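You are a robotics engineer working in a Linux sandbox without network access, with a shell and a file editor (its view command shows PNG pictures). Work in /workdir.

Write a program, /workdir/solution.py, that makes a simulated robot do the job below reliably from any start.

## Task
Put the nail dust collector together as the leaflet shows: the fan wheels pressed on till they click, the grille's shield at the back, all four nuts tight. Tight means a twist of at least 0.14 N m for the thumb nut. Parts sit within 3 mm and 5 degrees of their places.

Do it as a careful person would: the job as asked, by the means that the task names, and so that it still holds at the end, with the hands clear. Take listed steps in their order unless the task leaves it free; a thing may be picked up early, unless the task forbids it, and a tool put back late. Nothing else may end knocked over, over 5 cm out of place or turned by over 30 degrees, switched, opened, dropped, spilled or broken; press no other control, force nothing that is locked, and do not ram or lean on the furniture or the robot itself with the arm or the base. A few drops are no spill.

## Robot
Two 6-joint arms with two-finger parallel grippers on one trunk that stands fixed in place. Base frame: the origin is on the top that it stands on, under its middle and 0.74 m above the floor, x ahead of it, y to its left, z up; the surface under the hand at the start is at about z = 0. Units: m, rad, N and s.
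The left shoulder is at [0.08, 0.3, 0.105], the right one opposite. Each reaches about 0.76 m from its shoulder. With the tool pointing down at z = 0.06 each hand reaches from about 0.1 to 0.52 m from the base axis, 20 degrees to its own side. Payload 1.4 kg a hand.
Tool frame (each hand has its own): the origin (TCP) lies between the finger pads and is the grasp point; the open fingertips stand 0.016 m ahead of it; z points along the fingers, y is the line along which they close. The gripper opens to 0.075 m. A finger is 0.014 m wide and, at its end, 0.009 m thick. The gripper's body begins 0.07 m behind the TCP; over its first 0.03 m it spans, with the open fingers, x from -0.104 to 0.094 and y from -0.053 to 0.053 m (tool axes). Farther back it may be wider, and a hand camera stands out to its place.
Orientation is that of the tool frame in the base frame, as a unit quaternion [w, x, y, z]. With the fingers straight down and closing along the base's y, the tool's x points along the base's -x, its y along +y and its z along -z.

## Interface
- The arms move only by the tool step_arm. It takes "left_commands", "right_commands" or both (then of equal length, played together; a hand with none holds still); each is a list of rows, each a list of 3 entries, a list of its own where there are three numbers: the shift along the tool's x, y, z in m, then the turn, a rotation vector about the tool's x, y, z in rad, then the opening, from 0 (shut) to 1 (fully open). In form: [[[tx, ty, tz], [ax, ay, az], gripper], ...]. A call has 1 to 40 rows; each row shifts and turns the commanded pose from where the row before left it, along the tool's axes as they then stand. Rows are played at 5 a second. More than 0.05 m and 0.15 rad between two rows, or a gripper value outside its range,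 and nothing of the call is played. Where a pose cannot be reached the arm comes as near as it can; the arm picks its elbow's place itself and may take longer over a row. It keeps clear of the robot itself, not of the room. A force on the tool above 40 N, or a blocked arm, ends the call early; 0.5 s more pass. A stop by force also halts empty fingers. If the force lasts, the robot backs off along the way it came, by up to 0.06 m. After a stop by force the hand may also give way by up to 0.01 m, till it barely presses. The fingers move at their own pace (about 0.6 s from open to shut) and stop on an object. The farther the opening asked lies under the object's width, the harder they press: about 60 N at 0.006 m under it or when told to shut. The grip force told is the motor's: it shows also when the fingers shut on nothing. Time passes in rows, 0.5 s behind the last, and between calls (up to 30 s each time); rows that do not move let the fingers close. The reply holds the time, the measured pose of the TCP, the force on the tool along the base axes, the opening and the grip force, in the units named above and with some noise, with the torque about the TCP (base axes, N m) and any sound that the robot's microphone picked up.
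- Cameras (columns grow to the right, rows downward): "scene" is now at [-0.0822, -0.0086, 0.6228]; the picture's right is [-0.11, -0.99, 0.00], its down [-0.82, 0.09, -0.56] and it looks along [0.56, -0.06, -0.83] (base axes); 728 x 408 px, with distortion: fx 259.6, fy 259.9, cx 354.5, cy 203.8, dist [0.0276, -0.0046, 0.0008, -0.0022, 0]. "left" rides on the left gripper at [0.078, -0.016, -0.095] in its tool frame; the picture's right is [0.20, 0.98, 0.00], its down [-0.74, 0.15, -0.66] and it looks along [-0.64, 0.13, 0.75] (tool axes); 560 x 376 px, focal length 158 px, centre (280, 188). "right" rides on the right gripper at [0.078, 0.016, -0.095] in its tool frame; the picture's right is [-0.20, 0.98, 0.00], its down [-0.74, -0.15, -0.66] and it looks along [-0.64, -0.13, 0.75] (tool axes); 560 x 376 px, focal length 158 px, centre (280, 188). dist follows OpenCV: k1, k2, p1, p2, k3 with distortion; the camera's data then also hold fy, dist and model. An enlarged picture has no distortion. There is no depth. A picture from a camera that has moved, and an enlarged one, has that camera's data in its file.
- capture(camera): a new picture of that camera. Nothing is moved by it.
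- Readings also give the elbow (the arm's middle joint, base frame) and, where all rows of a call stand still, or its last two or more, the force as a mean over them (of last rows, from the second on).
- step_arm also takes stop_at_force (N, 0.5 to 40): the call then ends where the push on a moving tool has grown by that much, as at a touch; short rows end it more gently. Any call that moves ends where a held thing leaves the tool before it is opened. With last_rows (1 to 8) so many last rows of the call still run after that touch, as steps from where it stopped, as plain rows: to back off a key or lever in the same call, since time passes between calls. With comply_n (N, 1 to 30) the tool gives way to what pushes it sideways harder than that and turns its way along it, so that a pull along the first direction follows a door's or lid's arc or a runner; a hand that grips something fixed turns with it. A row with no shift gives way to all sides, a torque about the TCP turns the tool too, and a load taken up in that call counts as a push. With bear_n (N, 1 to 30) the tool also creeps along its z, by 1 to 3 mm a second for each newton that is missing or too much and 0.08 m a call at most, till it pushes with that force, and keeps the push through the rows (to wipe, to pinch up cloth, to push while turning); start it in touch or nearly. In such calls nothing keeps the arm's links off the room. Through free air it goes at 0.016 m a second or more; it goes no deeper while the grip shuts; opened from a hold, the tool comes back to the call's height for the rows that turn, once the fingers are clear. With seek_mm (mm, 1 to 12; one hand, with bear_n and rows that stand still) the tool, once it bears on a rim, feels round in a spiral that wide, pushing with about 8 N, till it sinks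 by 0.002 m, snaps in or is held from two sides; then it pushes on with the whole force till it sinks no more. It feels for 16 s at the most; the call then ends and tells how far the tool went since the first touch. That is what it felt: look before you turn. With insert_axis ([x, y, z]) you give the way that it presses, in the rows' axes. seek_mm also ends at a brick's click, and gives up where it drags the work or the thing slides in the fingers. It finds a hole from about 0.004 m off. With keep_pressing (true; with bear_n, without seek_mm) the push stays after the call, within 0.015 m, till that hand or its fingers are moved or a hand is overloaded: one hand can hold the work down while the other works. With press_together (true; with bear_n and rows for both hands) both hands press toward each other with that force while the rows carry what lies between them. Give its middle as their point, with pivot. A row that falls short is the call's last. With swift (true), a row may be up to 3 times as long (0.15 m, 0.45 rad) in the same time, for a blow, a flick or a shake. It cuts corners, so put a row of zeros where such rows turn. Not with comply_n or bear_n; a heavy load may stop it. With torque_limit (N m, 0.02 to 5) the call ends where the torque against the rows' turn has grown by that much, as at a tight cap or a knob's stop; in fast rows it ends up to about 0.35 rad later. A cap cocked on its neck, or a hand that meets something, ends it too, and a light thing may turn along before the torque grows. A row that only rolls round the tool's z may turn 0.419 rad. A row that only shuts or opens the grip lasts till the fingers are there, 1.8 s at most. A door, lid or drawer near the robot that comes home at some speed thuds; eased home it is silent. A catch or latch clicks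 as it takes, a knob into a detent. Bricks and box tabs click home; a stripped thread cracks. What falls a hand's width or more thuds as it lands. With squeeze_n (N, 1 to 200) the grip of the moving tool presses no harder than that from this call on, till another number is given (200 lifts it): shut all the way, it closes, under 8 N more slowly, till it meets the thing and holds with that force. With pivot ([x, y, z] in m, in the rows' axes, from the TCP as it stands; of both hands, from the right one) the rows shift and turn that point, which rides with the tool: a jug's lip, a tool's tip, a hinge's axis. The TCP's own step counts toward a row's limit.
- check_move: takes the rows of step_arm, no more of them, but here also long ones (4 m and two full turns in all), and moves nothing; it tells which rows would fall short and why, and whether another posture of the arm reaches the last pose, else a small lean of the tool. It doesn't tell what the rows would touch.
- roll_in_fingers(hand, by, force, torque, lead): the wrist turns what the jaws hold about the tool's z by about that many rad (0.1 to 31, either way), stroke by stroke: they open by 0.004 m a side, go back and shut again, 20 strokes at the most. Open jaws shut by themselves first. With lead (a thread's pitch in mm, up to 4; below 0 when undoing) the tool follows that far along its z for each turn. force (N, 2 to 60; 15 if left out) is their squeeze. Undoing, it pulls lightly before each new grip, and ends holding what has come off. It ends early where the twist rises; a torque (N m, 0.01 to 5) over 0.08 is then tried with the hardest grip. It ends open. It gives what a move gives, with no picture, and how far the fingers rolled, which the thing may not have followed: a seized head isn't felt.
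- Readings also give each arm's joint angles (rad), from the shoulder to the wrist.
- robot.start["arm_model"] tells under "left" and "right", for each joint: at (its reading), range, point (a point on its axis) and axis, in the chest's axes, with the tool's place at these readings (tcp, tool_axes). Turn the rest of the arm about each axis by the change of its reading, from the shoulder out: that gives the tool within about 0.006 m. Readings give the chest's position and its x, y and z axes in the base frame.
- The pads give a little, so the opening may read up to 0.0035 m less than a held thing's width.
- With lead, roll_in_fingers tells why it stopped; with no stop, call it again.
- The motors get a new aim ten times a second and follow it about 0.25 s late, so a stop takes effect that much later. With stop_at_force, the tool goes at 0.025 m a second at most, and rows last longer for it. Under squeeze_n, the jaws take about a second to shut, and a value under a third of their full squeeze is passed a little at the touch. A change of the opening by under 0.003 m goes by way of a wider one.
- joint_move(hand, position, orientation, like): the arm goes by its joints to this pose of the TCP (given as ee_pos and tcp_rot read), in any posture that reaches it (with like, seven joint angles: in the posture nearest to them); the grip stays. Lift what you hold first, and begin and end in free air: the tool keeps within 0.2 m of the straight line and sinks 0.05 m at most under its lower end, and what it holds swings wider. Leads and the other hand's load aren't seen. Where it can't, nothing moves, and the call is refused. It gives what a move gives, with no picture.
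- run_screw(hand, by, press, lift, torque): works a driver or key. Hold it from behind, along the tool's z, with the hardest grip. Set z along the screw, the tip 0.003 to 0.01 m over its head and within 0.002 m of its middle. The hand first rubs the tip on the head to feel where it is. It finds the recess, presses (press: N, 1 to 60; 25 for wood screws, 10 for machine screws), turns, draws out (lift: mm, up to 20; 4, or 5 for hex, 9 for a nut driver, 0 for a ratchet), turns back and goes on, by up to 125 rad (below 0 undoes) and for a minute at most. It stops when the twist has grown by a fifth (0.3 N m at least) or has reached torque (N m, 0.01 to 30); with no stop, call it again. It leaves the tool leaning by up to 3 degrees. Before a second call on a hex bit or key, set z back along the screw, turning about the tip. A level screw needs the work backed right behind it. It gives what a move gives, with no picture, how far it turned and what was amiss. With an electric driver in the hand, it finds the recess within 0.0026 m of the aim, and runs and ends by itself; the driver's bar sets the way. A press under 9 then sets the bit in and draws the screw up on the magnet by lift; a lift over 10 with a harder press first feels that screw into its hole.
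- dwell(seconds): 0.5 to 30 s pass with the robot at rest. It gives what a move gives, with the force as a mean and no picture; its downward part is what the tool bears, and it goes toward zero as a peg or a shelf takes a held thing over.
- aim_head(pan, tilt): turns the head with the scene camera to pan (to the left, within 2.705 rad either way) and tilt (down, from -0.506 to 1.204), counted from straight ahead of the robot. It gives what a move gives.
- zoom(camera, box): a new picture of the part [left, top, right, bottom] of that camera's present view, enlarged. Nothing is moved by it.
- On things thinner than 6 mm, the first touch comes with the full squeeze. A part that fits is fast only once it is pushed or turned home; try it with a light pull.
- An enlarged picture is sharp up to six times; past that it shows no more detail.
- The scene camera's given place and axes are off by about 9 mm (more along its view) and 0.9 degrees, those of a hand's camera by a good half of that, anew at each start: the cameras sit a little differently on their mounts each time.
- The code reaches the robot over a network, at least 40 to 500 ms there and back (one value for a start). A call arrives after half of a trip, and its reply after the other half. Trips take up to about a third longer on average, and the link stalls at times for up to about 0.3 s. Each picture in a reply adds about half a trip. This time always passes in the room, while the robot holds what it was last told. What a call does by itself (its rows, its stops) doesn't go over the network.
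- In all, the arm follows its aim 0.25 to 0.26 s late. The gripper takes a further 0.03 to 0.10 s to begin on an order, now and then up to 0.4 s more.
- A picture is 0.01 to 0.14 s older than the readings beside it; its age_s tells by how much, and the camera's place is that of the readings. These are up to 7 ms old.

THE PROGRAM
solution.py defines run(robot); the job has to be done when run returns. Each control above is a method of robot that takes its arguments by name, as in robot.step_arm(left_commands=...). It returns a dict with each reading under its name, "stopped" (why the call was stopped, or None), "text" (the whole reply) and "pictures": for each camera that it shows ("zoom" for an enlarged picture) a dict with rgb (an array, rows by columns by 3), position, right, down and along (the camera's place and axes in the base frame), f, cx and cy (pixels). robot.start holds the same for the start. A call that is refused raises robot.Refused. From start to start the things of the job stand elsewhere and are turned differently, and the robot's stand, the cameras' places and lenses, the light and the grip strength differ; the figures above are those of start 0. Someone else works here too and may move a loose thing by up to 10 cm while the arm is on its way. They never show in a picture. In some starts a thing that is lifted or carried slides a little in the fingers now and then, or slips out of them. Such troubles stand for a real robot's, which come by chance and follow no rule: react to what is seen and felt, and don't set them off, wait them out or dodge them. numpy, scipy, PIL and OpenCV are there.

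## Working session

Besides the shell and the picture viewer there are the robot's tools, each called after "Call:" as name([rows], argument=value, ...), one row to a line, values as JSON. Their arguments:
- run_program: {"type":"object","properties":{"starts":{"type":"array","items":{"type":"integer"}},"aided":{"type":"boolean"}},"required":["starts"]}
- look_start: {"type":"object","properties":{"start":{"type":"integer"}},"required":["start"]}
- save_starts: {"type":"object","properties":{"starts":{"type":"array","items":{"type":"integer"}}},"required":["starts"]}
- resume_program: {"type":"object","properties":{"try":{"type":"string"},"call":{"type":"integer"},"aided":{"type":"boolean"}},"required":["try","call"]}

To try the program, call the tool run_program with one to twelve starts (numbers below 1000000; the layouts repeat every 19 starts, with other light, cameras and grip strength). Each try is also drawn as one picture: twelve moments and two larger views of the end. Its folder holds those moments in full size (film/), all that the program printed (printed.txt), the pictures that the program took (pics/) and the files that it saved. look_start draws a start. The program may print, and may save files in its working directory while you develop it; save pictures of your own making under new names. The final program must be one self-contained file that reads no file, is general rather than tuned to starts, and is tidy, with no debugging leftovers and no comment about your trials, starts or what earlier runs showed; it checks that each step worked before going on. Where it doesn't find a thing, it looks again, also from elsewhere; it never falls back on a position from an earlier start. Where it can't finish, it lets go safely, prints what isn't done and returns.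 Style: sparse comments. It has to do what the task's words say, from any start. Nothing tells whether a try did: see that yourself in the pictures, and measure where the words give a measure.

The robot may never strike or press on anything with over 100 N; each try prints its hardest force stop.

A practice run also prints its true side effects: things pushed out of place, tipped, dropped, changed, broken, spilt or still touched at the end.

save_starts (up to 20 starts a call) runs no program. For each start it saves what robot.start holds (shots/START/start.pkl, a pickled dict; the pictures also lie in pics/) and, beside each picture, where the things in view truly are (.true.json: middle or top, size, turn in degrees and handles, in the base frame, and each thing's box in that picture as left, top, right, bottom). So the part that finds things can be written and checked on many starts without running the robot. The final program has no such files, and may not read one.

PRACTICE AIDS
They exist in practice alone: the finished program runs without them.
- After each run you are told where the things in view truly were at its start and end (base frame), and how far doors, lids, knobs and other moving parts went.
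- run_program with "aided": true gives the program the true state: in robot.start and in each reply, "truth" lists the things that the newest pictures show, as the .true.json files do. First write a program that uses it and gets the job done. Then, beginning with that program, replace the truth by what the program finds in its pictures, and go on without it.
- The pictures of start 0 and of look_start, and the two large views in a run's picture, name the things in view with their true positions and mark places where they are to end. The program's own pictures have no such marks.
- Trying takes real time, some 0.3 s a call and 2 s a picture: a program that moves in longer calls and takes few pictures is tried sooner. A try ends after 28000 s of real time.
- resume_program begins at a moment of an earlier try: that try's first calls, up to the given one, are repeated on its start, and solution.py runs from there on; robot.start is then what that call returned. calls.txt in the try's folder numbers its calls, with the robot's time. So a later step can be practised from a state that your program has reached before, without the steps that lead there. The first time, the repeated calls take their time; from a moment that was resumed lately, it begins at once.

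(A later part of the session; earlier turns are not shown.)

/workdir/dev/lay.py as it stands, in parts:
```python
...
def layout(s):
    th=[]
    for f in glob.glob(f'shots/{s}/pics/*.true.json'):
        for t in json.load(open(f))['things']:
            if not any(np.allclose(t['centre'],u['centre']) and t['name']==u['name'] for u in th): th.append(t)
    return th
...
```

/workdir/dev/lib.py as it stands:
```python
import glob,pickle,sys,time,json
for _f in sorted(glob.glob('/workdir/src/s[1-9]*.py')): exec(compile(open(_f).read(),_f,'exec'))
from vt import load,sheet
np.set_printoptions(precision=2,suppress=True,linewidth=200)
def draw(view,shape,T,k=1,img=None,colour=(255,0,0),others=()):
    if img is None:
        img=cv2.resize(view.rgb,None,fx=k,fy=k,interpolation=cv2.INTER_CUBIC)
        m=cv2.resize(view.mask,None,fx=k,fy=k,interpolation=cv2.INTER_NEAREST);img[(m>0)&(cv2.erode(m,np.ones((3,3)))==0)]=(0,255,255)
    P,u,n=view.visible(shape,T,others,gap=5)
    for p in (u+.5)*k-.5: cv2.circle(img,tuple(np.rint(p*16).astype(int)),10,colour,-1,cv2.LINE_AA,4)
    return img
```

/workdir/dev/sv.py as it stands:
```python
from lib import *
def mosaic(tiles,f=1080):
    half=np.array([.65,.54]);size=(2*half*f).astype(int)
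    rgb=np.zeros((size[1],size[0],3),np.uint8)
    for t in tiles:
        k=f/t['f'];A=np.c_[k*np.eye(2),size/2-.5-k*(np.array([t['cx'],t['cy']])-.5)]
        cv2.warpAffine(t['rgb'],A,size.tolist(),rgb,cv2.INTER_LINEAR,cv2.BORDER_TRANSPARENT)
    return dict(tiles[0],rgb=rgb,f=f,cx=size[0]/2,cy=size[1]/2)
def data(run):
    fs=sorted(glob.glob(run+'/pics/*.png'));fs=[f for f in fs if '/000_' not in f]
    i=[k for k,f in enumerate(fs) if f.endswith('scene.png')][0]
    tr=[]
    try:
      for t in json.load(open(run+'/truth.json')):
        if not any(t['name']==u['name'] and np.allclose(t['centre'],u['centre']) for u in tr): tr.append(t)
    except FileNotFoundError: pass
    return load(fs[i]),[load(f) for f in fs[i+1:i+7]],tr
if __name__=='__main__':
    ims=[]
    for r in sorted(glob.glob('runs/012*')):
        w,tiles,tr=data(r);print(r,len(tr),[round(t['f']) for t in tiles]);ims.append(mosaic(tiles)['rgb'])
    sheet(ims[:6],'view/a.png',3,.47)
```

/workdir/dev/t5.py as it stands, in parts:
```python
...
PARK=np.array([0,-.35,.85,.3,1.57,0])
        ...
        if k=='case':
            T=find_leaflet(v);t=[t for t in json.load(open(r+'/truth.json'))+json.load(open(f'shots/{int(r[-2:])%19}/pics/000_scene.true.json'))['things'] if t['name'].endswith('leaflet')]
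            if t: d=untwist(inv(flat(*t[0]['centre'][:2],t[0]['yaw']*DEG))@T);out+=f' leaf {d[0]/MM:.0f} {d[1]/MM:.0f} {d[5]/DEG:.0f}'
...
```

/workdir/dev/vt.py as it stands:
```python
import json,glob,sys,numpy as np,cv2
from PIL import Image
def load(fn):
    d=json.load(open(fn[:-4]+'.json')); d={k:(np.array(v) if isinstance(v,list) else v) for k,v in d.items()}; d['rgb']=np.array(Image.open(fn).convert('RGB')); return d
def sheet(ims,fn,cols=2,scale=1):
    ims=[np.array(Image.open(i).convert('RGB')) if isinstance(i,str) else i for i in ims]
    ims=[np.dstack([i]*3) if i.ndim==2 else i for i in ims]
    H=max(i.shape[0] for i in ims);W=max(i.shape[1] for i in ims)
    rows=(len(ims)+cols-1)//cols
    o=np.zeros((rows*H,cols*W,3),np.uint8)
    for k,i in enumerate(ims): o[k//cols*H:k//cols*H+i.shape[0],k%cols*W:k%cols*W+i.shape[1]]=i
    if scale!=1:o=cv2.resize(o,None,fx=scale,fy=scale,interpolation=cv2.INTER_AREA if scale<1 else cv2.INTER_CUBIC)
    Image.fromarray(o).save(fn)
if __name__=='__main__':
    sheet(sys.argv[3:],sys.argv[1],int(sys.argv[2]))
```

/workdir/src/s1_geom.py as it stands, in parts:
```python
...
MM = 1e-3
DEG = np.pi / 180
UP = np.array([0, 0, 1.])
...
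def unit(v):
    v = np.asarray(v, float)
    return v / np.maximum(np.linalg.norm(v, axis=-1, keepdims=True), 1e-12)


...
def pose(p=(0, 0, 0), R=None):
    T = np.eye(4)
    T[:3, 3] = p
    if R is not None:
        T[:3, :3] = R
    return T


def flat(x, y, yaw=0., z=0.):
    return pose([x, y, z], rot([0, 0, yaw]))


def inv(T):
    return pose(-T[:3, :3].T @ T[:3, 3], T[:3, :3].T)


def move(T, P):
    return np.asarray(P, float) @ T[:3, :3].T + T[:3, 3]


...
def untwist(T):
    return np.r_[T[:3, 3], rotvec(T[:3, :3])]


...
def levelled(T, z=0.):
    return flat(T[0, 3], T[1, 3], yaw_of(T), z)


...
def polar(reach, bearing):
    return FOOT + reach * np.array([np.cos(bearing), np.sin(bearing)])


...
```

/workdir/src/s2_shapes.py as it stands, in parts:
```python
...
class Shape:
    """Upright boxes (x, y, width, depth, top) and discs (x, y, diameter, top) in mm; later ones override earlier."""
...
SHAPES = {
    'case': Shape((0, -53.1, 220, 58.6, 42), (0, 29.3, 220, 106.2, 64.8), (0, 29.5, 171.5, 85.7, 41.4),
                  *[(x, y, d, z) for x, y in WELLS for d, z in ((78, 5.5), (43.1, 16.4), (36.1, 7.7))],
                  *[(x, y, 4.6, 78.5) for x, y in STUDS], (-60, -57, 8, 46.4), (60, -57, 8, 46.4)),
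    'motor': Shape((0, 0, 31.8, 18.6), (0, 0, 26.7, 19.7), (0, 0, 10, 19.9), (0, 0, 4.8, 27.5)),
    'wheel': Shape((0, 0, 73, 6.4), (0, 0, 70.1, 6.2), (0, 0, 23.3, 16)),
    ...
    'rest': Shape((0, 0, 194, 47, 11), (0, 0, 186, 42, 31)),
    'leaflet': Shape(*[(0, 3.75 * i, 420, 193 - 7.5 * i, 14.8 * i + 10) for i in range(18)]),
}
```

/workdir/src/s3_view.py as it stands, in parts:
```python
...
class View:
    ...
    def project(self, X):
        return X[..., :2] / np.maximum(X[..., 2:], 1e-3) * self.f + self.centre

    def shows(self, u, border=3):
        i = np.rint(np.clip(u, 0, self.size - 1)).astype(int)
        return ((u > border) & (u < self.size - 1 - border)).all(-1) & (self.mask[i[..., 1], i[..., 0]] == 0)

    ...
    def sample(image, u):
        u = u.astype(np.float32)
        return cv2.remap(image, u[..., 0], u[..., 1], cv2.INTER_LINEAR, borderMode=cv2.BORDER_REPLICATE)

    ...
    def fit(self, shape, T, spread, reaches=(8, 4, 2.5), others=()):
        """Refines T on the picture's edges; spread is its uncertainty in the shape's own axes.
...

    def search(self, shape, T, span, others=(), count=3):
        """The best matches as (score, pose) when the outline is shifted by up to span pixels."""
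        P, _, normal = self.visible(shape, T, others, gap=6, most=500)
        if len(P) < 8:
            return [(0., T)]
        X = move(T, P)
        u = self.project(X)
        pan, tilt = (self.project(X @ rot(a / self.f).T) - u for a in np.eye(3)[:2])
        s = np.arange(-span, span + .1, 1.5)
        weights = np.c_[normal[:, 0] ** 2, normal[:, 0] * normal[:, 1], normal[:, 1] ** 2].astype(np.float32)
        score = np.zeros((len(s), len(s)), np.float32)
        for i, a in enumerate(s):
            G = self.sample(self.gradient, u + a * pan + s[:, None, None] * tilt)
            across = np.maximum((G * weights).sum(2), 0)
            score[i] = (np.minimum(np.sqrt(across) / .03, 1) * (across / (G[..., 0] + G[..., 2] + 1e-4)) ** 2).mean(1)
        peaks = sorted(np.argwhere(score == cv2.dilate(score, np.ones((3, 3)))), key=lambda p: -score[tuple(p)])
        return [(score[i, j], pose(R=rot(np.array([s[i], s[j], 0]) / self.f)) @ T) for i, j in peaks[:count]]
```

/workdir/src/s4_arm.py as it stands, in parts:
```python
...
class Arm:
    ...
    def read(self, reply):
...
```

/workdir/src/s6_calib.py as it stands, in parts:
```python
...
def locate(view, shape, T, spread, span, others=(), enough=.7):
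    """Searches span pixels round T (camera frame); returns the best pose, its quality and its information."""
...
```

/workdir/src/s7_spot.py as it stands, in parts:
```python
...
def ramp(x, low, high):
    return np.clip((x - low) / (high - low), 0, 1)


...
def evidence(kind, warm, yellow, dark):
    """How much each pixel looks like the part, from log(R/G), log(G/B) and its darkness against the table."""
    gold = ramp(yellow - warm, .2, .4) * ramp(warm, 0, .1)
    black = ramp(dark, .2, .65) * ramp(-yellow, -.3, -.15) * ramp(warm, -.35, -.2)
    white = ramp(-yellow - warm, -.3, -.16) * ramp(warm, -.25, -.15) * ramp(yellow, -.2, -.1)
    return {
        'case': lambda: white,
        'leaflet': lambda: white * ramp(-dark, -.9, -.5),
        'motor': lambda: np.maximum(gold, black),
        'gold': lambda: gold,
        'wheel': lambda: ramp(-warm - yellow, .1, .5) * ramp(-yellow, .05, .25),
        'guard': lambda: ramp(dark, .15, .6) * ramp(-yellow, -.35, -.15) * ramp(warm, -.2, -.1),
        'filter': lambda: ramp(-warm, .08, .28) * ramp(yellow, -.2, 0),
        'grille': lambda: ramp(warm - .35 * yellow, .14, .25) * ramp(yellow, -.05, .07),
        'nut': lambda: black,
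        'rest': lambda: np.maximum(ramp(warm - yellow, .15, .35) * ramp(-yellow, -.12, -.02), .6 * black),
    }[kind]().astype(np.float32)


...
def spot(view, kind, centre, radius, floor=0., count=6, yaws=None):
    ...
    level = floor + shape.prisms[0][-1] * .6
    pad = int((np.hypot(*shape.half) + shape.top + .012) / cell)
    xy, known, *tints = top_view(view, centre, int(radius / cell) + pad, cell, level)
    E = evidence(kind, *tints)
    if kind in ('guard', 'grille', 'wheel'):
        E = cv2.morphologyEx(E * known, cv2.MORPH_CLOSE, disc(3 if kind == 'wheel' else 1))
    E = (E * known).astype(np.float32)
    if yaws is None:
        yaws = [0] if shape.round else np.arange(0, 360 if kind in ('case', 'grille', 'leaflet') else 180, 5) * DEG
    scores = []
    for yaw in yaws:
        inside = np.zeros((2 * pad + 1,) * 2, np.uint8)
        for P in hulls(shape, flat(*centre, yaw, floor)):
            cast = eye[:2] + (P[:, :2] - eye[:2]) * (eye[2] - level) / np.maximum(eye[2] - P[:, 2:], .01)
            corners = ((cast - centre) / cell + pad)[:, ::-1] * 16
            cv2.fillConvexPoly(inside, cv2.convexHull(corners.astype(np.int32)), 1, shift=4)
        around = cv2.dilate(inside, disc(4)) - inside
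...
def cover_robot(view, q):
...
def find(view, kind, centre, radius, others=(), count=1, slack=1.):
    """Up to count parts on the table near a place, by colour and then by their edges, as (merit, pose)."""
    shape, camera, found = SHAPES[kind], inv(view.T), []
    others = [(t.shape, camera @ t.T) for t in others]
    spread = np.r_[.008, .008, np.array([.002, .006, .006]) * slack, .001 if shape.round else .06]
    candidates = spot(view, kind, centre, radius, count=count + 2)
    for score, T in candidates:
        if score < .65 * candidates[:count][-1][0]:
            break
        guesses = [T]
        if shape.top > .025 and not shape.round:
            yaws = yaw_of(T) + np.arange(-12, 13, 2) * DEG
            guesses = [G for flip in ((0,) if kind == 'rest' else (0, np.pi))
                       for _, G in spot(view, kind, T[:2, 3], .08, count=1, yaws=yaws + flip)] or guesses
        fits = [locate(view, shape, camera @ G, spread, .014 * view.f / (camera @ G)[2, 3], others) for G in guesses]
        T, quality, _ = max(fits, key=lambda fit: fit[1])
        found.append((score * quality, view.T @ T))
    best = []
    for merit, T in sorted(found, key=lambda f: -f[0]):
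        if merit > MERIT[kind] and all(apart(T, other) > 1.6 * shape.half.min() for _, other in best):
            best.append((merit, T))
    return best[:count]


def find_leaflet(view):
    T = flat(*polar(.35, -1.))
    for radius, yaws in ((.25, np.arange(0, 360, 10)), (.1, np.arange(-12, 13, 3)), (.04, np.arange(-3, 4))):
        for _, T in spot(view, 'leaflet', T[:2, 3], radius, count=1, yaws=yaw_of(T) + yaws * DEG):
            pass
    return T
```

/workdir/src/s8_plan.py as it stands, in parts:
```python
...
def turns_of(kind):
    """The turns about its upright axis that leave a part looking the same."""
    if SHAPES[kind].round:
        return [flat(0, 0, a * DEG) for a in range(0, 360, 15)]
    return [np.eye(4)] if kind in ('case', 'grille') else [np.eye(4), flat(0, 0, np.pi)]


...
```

View /workdir/view/a.png

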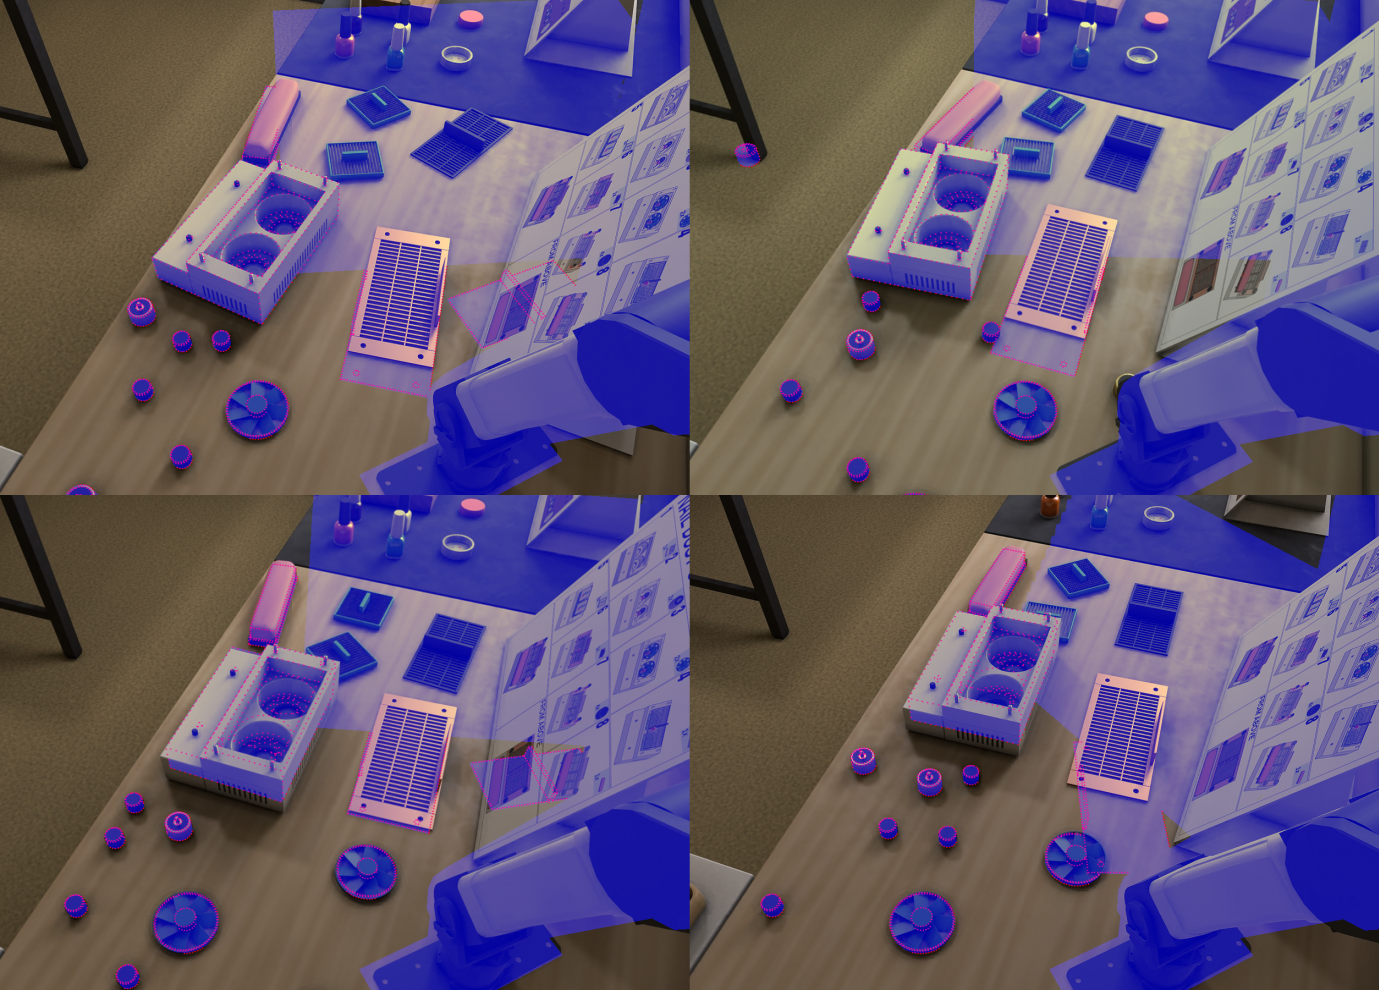

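```bash
cd /workdir; python3 - <<'E'
def sub(fn,a,b):
    s=open(fn).read();assert a in s,(fn,a);open(fn,'w').write(s.replace(a,b))
s=open('src/s7_spot.py').read()
s=s[:s.index('def find_leaflet(')]+'''def find_leaflet(view, facing):
    """The leaning board whose outline matches best, among those that face a point."""
    corners = np.array([(-210, -96, 2), (210, -96, 2), (210, 38, 265), (-210, 38, 265), (-210, -96, 2)]) * MM
    P = np.vstack([np.linspace(a, b, n + 2)[1:-1] for a, b, n in zip(corners, corners[1:], (24, 12, 8, 12))])
    along = np.repeat(unit(np.diff(corners, axis=0)), (24, 12, 8, 12), 0)
    camera, centre = inv(view.T), polar(.33, -1.05)
    best = 0, flat(*centre, np.arctan2(*(centre - facing)[::-1]) - np.pi / 2)
    for radius, step, turn, fine in ((.15, .005, 45, 2), (.012, .002, 3, .5)):
        T, grid = best[1], np.arange(-radius, radius, step)
        shifts = np.stack(np.meshgrid(grid, grid, 0), -1).reshape(-1, 1, 3)
        for yaw in np.arange(-turn, turn, fine) * DEG:
            guess = T @ flat(0, 0, yaw)
            X = move(camera @ guess, P) + shifts @ view.T[:3, :3]
            u = view.project(X)
            normal = unit(view.project(X + along @ (camera @ guess)[:3, :3].T * MM) - u)[..., ::-1] * [-1, 1]
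            score = np.where(view.shows(u), view.strength(u, normal), .2).mean(1)
            if score.max() > best[0]:
                best = score.max(), pose(shifts[score.argmax(), 0]) @ guess
    return best[1]
'''
s=s.replace("        'leaflet': lambda: white * ramp(-dark, -.9, -.5),\n","").replace("('case', 'grille', 'leaflet')","('case', 'grille')")
s=s.replace("""    white = ramp(-yellow - warm, -.3, -.16) * ramp(warm, -.25, -.15) * ramp(yellow, -.2, -.1)
""","").replace("lambda: white,","lambda: ramp(-yellow - warm, -.3, -.16) * ramp(warm, -.25, -.15) * ramp(yellow, -.2, -.1),")
s=s.replace("fits = [locate(view, shape, camera @ G, spread, .014 * view.f / (camera @ G)[2, 3], others) for G in guesses]","""span = np.clip(shape.half.max() / 4, .008, .03) * view.f / (camera @ T)[2, 3]
        fits = [locate(view, shape, camera @ G, spread, span, others) for G in guesses]""")
open('src/s7_spot.py','w').write(s)
sub('src/s3_view.py',"""    def search(self""","""    def strength(self, u, normal):
        \"\"\"How clearly an edge with this normal runs through each pixel, from 0 to 1.\"\"\"
        xx, xy, yy = np.moveaxis(self.sample(self.gradient, u), -1, 0)
        a, b = np.moveaxis(normal.astype(np.float32), -1, 0)
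        across = np.maximum(xx * a * a + xy * a * b + yy * b * b, 0)
        return np.minimum(np.sqrt(across) / .03, 1) * (across / (xx + yy + 1e-4)) ** 2

    def search(self""")
s=open('src/s3_view.py').read()
a=s.index("        weights = np.c_[normal");b=s.index("        peaks = sorted")
s=s[:a]+"        score = np.array([self.strength(u + a * pan + s[:, None, None] * tilt, normal).mean(1) for a in s])\n"+s[b:]
open('src/s3_view.py','w').write(s)
sub('dev/t5.py',"T=find_leaflet(v);","w=View(w);w.T=v.T;cover_robot(w,PARK);T=find_leaflet(w,P[0,:2]);")
E
python3 dev/t5.py
```

```text
19 cas:[0]59 leaf -175 32 -18 gri:[3]73 res:[10]53 gua:[8]64,X28 fil:[3]53,[3]50,X9 whe:[3]82,[2]72 mot:[2]40,[4]40 nut:[3]34,[2]34,[2]33,[2]28,X17 22.0
20 cas:[0]61 leaf -4 -91 -2 gri:[1]83 res:[5]33 gua:[2]66,X30 fil:[2]47,[1]37,X6 whe:[3]58,[4]42 mot:[5]32,X5 nut:[2]42,[2]38,[4]36,[4]29,X12 20.0
21 cas:[0]53 leaf -51 11 -3 gri:[3]68 res:[10]59 gua:[4]61,X16 fil:[5]45,[10]41,X11 whe:[4]82,[3]72 mot:[6]45,[6]42 nut:[4]43,[5]42,[4]39,[4]36,X13 17.8
22 cas:[0]55 leaf 0 2 -1 gri:[4]67 res:[5]45 gua:[9]66 fil:[4]47,[4]42,X8 whe:[4]69,[3]64 mot:[4]40,[3]39 nut:[3]36,[3]36,[2]31,[3]28,X15 18.9
23 cas:[0]60 leaf -101 -88 13 gri:[2]83 res:[2]46 gua:[1]50,X44 fil:[2]52,[1]45,X7 whe:[2]73,[2]64 mot:[3]45,[3]40 nut:[3]35,[3]31,[2]31,[3]30,X11 20.3
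24 cas:[0]60 leaf 0 5 -1 gri:[2]73 res:[3]38 gua:[4]65,X27 fil:[4]41,[3]34,X6 whe:[0]64,[1]56 mot:[3]44,[2]41 nut:[2]45,[2]44,[2]41,[2]40,X12 17.7
25 cas:[0]47 leaf -133 61 -4 gri:[3]69 res:[2]36 gua:[6]60,X28 fil:[2]48,[1]39,X13 whe:[2]79,[1]73 mot:[5]37,[5]35 nut:[2]37,[2]36,[2]32,[3]30,X12 18.3
26 cas:[0]41 leaf -52 22 -2 gri:[16]59 res:X43 gua:X64 fil:X30,X20,X4 whe:[17]64,[14]42 mot:[21]37,[9]35 nut:[17]34,[6]32,[13]30,[9]28,X23 20.1
27 cas:[0]37 leaf -127 -71 5 gri:X61 res:[18]44 gua:X59 fil:[21]21,[15]19,X6 whe:X76,X65 mot:X35,X34 nut:X39,X39,X32,X29,X17 18.2
28 cas:[0]61 leaf -139 -82 1 gri:[2]74 res:[1]52 gua:[8]65,X24 fil:[4]52,[2]50,X17 whe:[4]82,[2]68 mot:[3]40,[3]38 nut:[2]39,[2]36,[3]36,[2]31,X18 20.2
```

```bash
cd /workdir; cat > dev/t6.py <<'E'
from lib import *
from sv import data
PARK=np.array([0,-.35,.85,.3,1.57,0])
ims=[]
for r in ('26','27'):
    w,tiles,tr=data('runs/012_start'+r);v=mosaic(tiles);cover_robot(v,PARK)
    m,T=find(v,'case',(.38,-.28),.5,slack=4)[0]
    im=draw(v,SHAPES['case'],inv(v.T)@T);t=[t for t in tr if t['name'].endswith('case')][0];T0=flat(*t['centre'][:2],t['yaw']*DEG)
    T2,q,_=locate(v,SHAPES['case'],inv(v.T)@T0,[.008,.008,.008,.024,.024,.06],40);draw(v,SHAPES['case'],T2,img=im,colour=(0,255,0));print(q,untwist(inv(T0)@T)/np.repeat([MM,DEG],3),untwist(inv(T0)@v.T@T2)/np.repeat([MM,DEG],3))
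    c=v.project(move(inv(v.T),T0[:3,3]+.03*UP)).astype(int);ims.append(cv2.resize(im[c[1]-190:c[1]+190,c[0]-210:c[0]+210],None,fx=1.5,fy=1.5))
for r in ('19','20'):
    w,tiles,tr=data('runs/012_start'+r);w=View(w);t=[t for t in json.load(open(f'shots/{int(r[-2:])%19}/pics/000_scene.true.json'))['things'] if t['name'].endswith('leaflet')][0]
    corners = np.array([(-210, -96, 2), (210, -96, 2), (210, 38, 265), (-210, 38, 265), (-210, -96, 2)]) * MM
    u=w.project(move(inv(w.T)@flat(*t['centre'][:2],t['yaw']*DEG),corners));im=cv2.resize(w.rgb,None,fx=2,fy=2);cv2.polylines(im,[(u*2).astype(np.int32)],True,(255,0,0));ims.append(im[50:620,700:1330])
sheet(ims,'view/a.png',2)
E
python3 dev/t6.py
```

```text
0.8308977035490606 [-15.58 -14.08 -10.93  -2.5   -2.44   0.62] [ 2.69  4.83 21.88 -0.2   0.36 -0.72]
0.8333333333333334 [-38.08  -4.01  -6.77  -1.24  -2.37   0.99] [-2.15  7.12 16.46 -0.06  0.91 -0.31]
```

View /workdir/view/a.png

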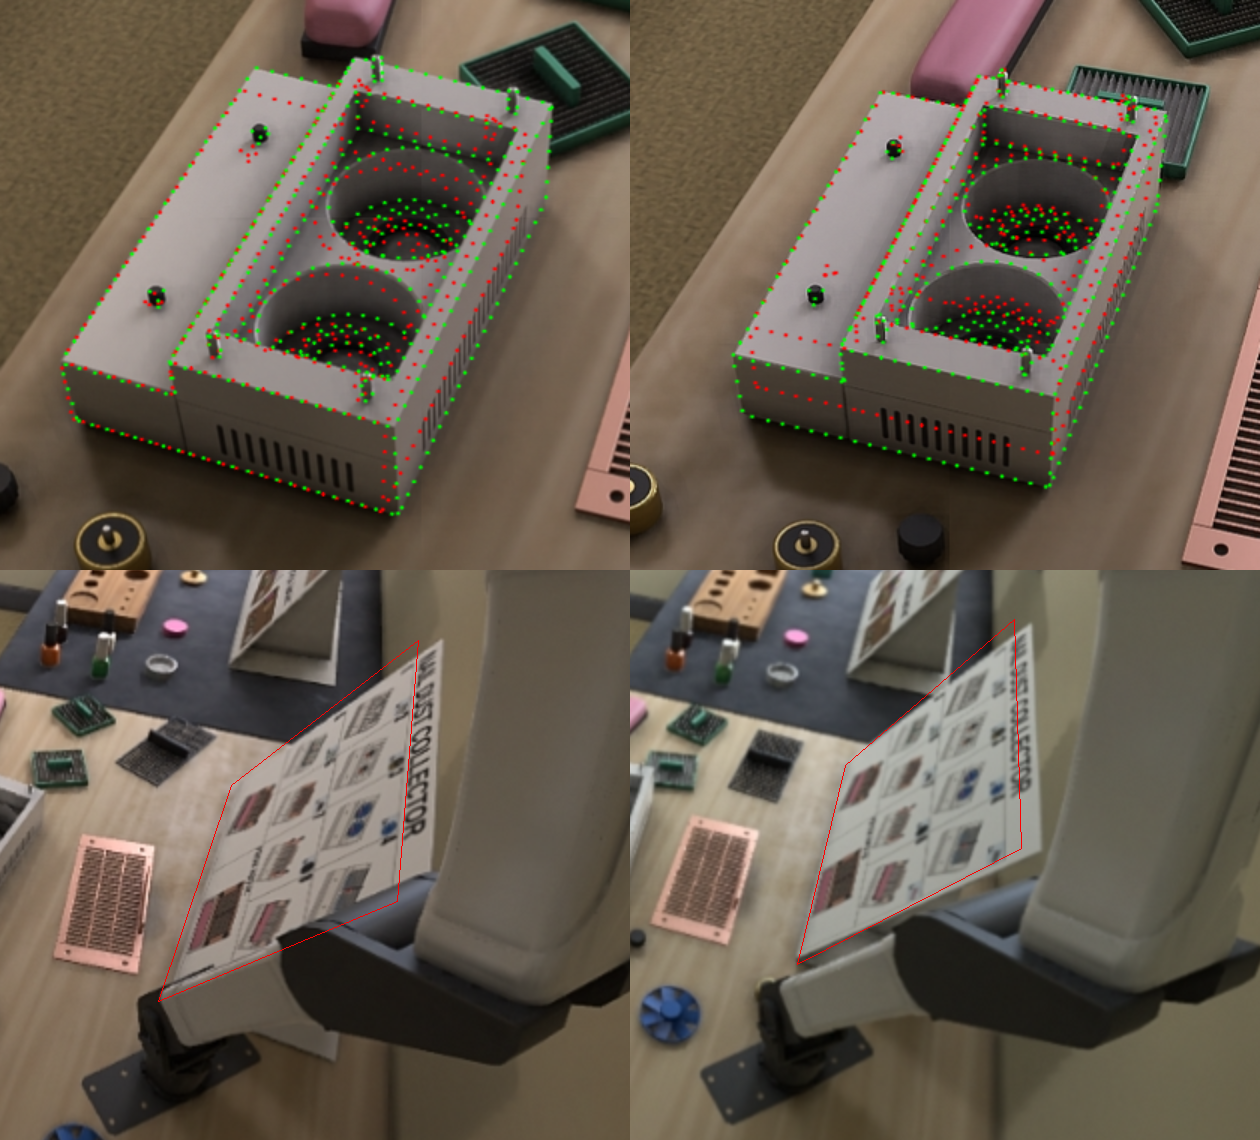

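```bash
cd /workdir; cat > dev/t6.py <<'E'
from lib import *
from sv import data
PARK=np.array([0,-.35,.85,.3,1.57,0])
D=[]
for r in range(19,29):
    w,tiles,tr=data(f'runs/012_start{r}');v=mosaic(tiles);t=[t for t in tr if t['name'].endswith('case')][0];T0=flat(*t['centre'][:2],t['yaw']*DEG)
    T2,q,_=locate(v,SHAPES['case'],inv(v.T)@T0,[.008,.008,.008,.024,.024,.06],40);w=View(w);w.T=T0@inv(T2);cover_robot(w,PARK)
    t=[t for t in layout(r%19) if t['name'].endswith('leaflet')][0] if (layout:=__import__('lay').layout) else 0
    D.append((w,inv(w.T)@flat(*t['centre'][:2],t['yaw']*DEG)))
def sc(a,b):
    s=0
    for w,T in D:
        u=w.project(move(T,np.linspace(a,b,30)*MM));n=unit(u[-1]-u[0])[::-1]*[-1,1];s+=(w.strength(u[None],n)[0]*w.shows(u)).mean()
    return round(float(s)/10,2)
print([(y,sc((-200,y,2),(200,y,2))) for y in range(-110,-80,4)])
print([(y,sc((-200,y,265),(200,y,265))) for y in range(30,100,5)])
for x in(-210,210):print([(y,sc((x,-96,2),(x,y,265))) for y in range(30,100,8)])
E
python3 dev/t6.py
```

```text
[(-110, 0.43), (-106, 0.48), (-102, 0.39), (-98, 0.39), (-94, 0.58), (-90, 0.67), (-86, 0.61), (-82, 0.43)]
[(30, 0.0), (35, 0.0), (40, 0.0), (45, 0.0), (50, 0.0), (55, 0.0), (60, 0.0), (65, 0.0), (70, 0.0), (75, 0.0), (80, 0.0), (85, 0.0), (90, 0.0), (95, 0.0)]
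[(30, 0.37), (38, 0.43), (46, 0.45), (54, 0.43), (62, 0.41), (70, 0.37), (78, 0.32), (86, 0.27), (94, 0.23)]
[(30, 0.09), (38, 0.08), (46, 0.07), (54, 0.06), (62, 0.05), (70, 0.05), (78, 0.04), (86, 0.04), (94, 0.03)]
```

```bash
cd /workdir; cat >> dev/t6.py <<'E'
for (w,T),pts in zip(D,([(566,176.5),(571.5,60)],[(556,165.5),(550.5,52.5)])):
    for u in pts:
        C=inv(T);d=C[:3,:3]@np.r_[(np.array(u)-w.centre)/w.f,1];print((C[:3,3]+d*(.265-C[2,3])/d[2])/MM)
sheet([np.where(w.mask[...,None]>0,w.rgb//2,w.rgb)[:300,330:] for w,T in D[:4]],'view/a.png',4)
E
python3 dev/t6.py | tail -4
```

```text
[172.36  58.68 265.  ]
[-207.58   57.15  265.  ]
[205.84  56.39 265.  ]
[-207.28   51.55  265.  ]
```

```bash
cd /workdir; sed -i 's/\[(-210, -96, 2), (210, -96, 2), (210, 38, 265), (-210, 38, 265), (-210, -96, 2)\]/[(-208, -91, 2), (208, -91, 2), (208, 55, 265), (-208, 55, 265), (-208, -91, 2)]/; s/(24, 12, 8, 12)/(16, 12, 14, 14)/' src/s7_spot.py
python3 - <<'E'
def sub(fn,a,b):
    s=open(fn).read();assert a in s,(fn,a);open(fn,'w').write(s.replace(a,b))
sub('/workdir/src/s2_shapes.py',"Shape(*[(0, 3.75 * i, 420, 193 - 7.5 * i, 14.8 * i + 10) for i in range(18)])","Shape(*[(0, 4 * i, 420, 193 - 8 * i, 14.5 * i + 6) for i in range(19)])")
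sub('/workdir/src/s7_spot.py',"""        T, quality, _ = max(fits, key=lambda fit: fit[1])
""","""        T, quality, _ = max(fits, key=lambda fit: fit[1])
        while .3 < quality < .7 and not shape.round:
            again = locate(view, shape, camera @ levelled(view.T @ T), spread, span, others)
            if again[1] < quality + .02:
                break
            T, quality, _ = again
""")
sub('/workdir/dev/t5.py',"cover_robot(w,PARK);","")
sub('/workdir/dev/t5.py',"slack=4","slack=6")
sub('/workdir/src/s7_spot.py',"np.array([.002, .006, .006]) * slack","np.array([.002, .004, .004]) * slack")
E
python3 dev/t5.py
```

```text
19 cas:[0]58 leaf -28 3 -1 gri:[2]73 res:[7]56 gua:[11]59,X25 fil:[3]53,[3]49,X9 whe:[3]82,[2]72 mot:[4]40,[2]39 nut:[3]35,[2]34,[2]33,[2]28,X20 26.0
20 cas:[0]61 leaf -10 -0 0 gri:[1]85 res:[5]34 gua:[1]69,X32 fil:[2]45,[1]38,X8 whe:[3]58,[4]39 mot:[4]33,X5 nut:[2]41,[2]39,[4]36,[4]30,X12 24.0
21 cas:[0]55 leaf 30 -23 -2 gri:[3]73 res:[10]59 gua:[3]66,X17 fil:[8]47,[11]43,X11 whe:[3]80,[2]72 mot:[5]44,[5]42 nut:[4]43,[5]40,[3]39,[4]35,X11 19.4
22 cas:[0]56 leaf -11 2 -0 gri:[4]70 res:[7]55 gua:[4]72 fil:[4]47,[3]45,X7 whe:[3]66,[2]65 mot:[4]41,[3]39 nut:[3]37,[2]36,[2]31,[3]30,X15 21.9
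23 cas:[0]58 leaf -15 0 1 gri:[1]84 res:[2]45 gua:[2]71,X24 fil:[2]52,[1]45,X7 whe:[2]68,[2]66 mot:[3]45,[2]40 nut:[3]35,[3]32,[2]31,[3]30,X12 23.1
24 cas:[0]60 leaf -7 1 -0 gri:[2]73 res:[3]37 gua:[4]65,X27 fil:[4]40,[3]34,X4 whe:[1]56,[1]54 mot:[3]45,[2]41 nut:[2]46,[2]43,[2]41,[2]38,X11 22.3
25 cas:[0]48 leaf -9 3 0 gri:[2]69 res:[2]36 gua:[6]59,X25 fil:[2]48,[1]39,X13 whe:[1]80,[1]73 mot:[5]37,[5]34 nut:[2]39,[2]38,[2]32,[2]29,X12 19.3
26 cas:[0]60 leaf -8 3 0 gri:[1]78 res:[2]48 gua:[3]71,X27 fil:[2]44,[1]33,X5 whe:[1]64,[1]59 mot:[3]44,[4]31,X8 nut:[2]32,[2]32,[2]28,[3]28,X12 25.4
27 cas:[0]54 leaf -9 2 -0 gri:[3]76 res:[5]40 gua:[3]77,X17 fil:[1]47,[3]23,X7 whe:[3]81,[2]74 mot:[5]34,[5]33 nut:[3]38,[2]33,[3]33,[4]30,X14 23.9
28 cas:[0]61 leaf -13 0 -1 gri:[2]75 res:[2]52 gua:[8]54,X26 fil:[2]50,[3]49,X17 whe:[3]79,[2]68 mot:[3]40,[3]38 nut:[2]39,[2]36,[3]36,[2]30,X10 24.5
```

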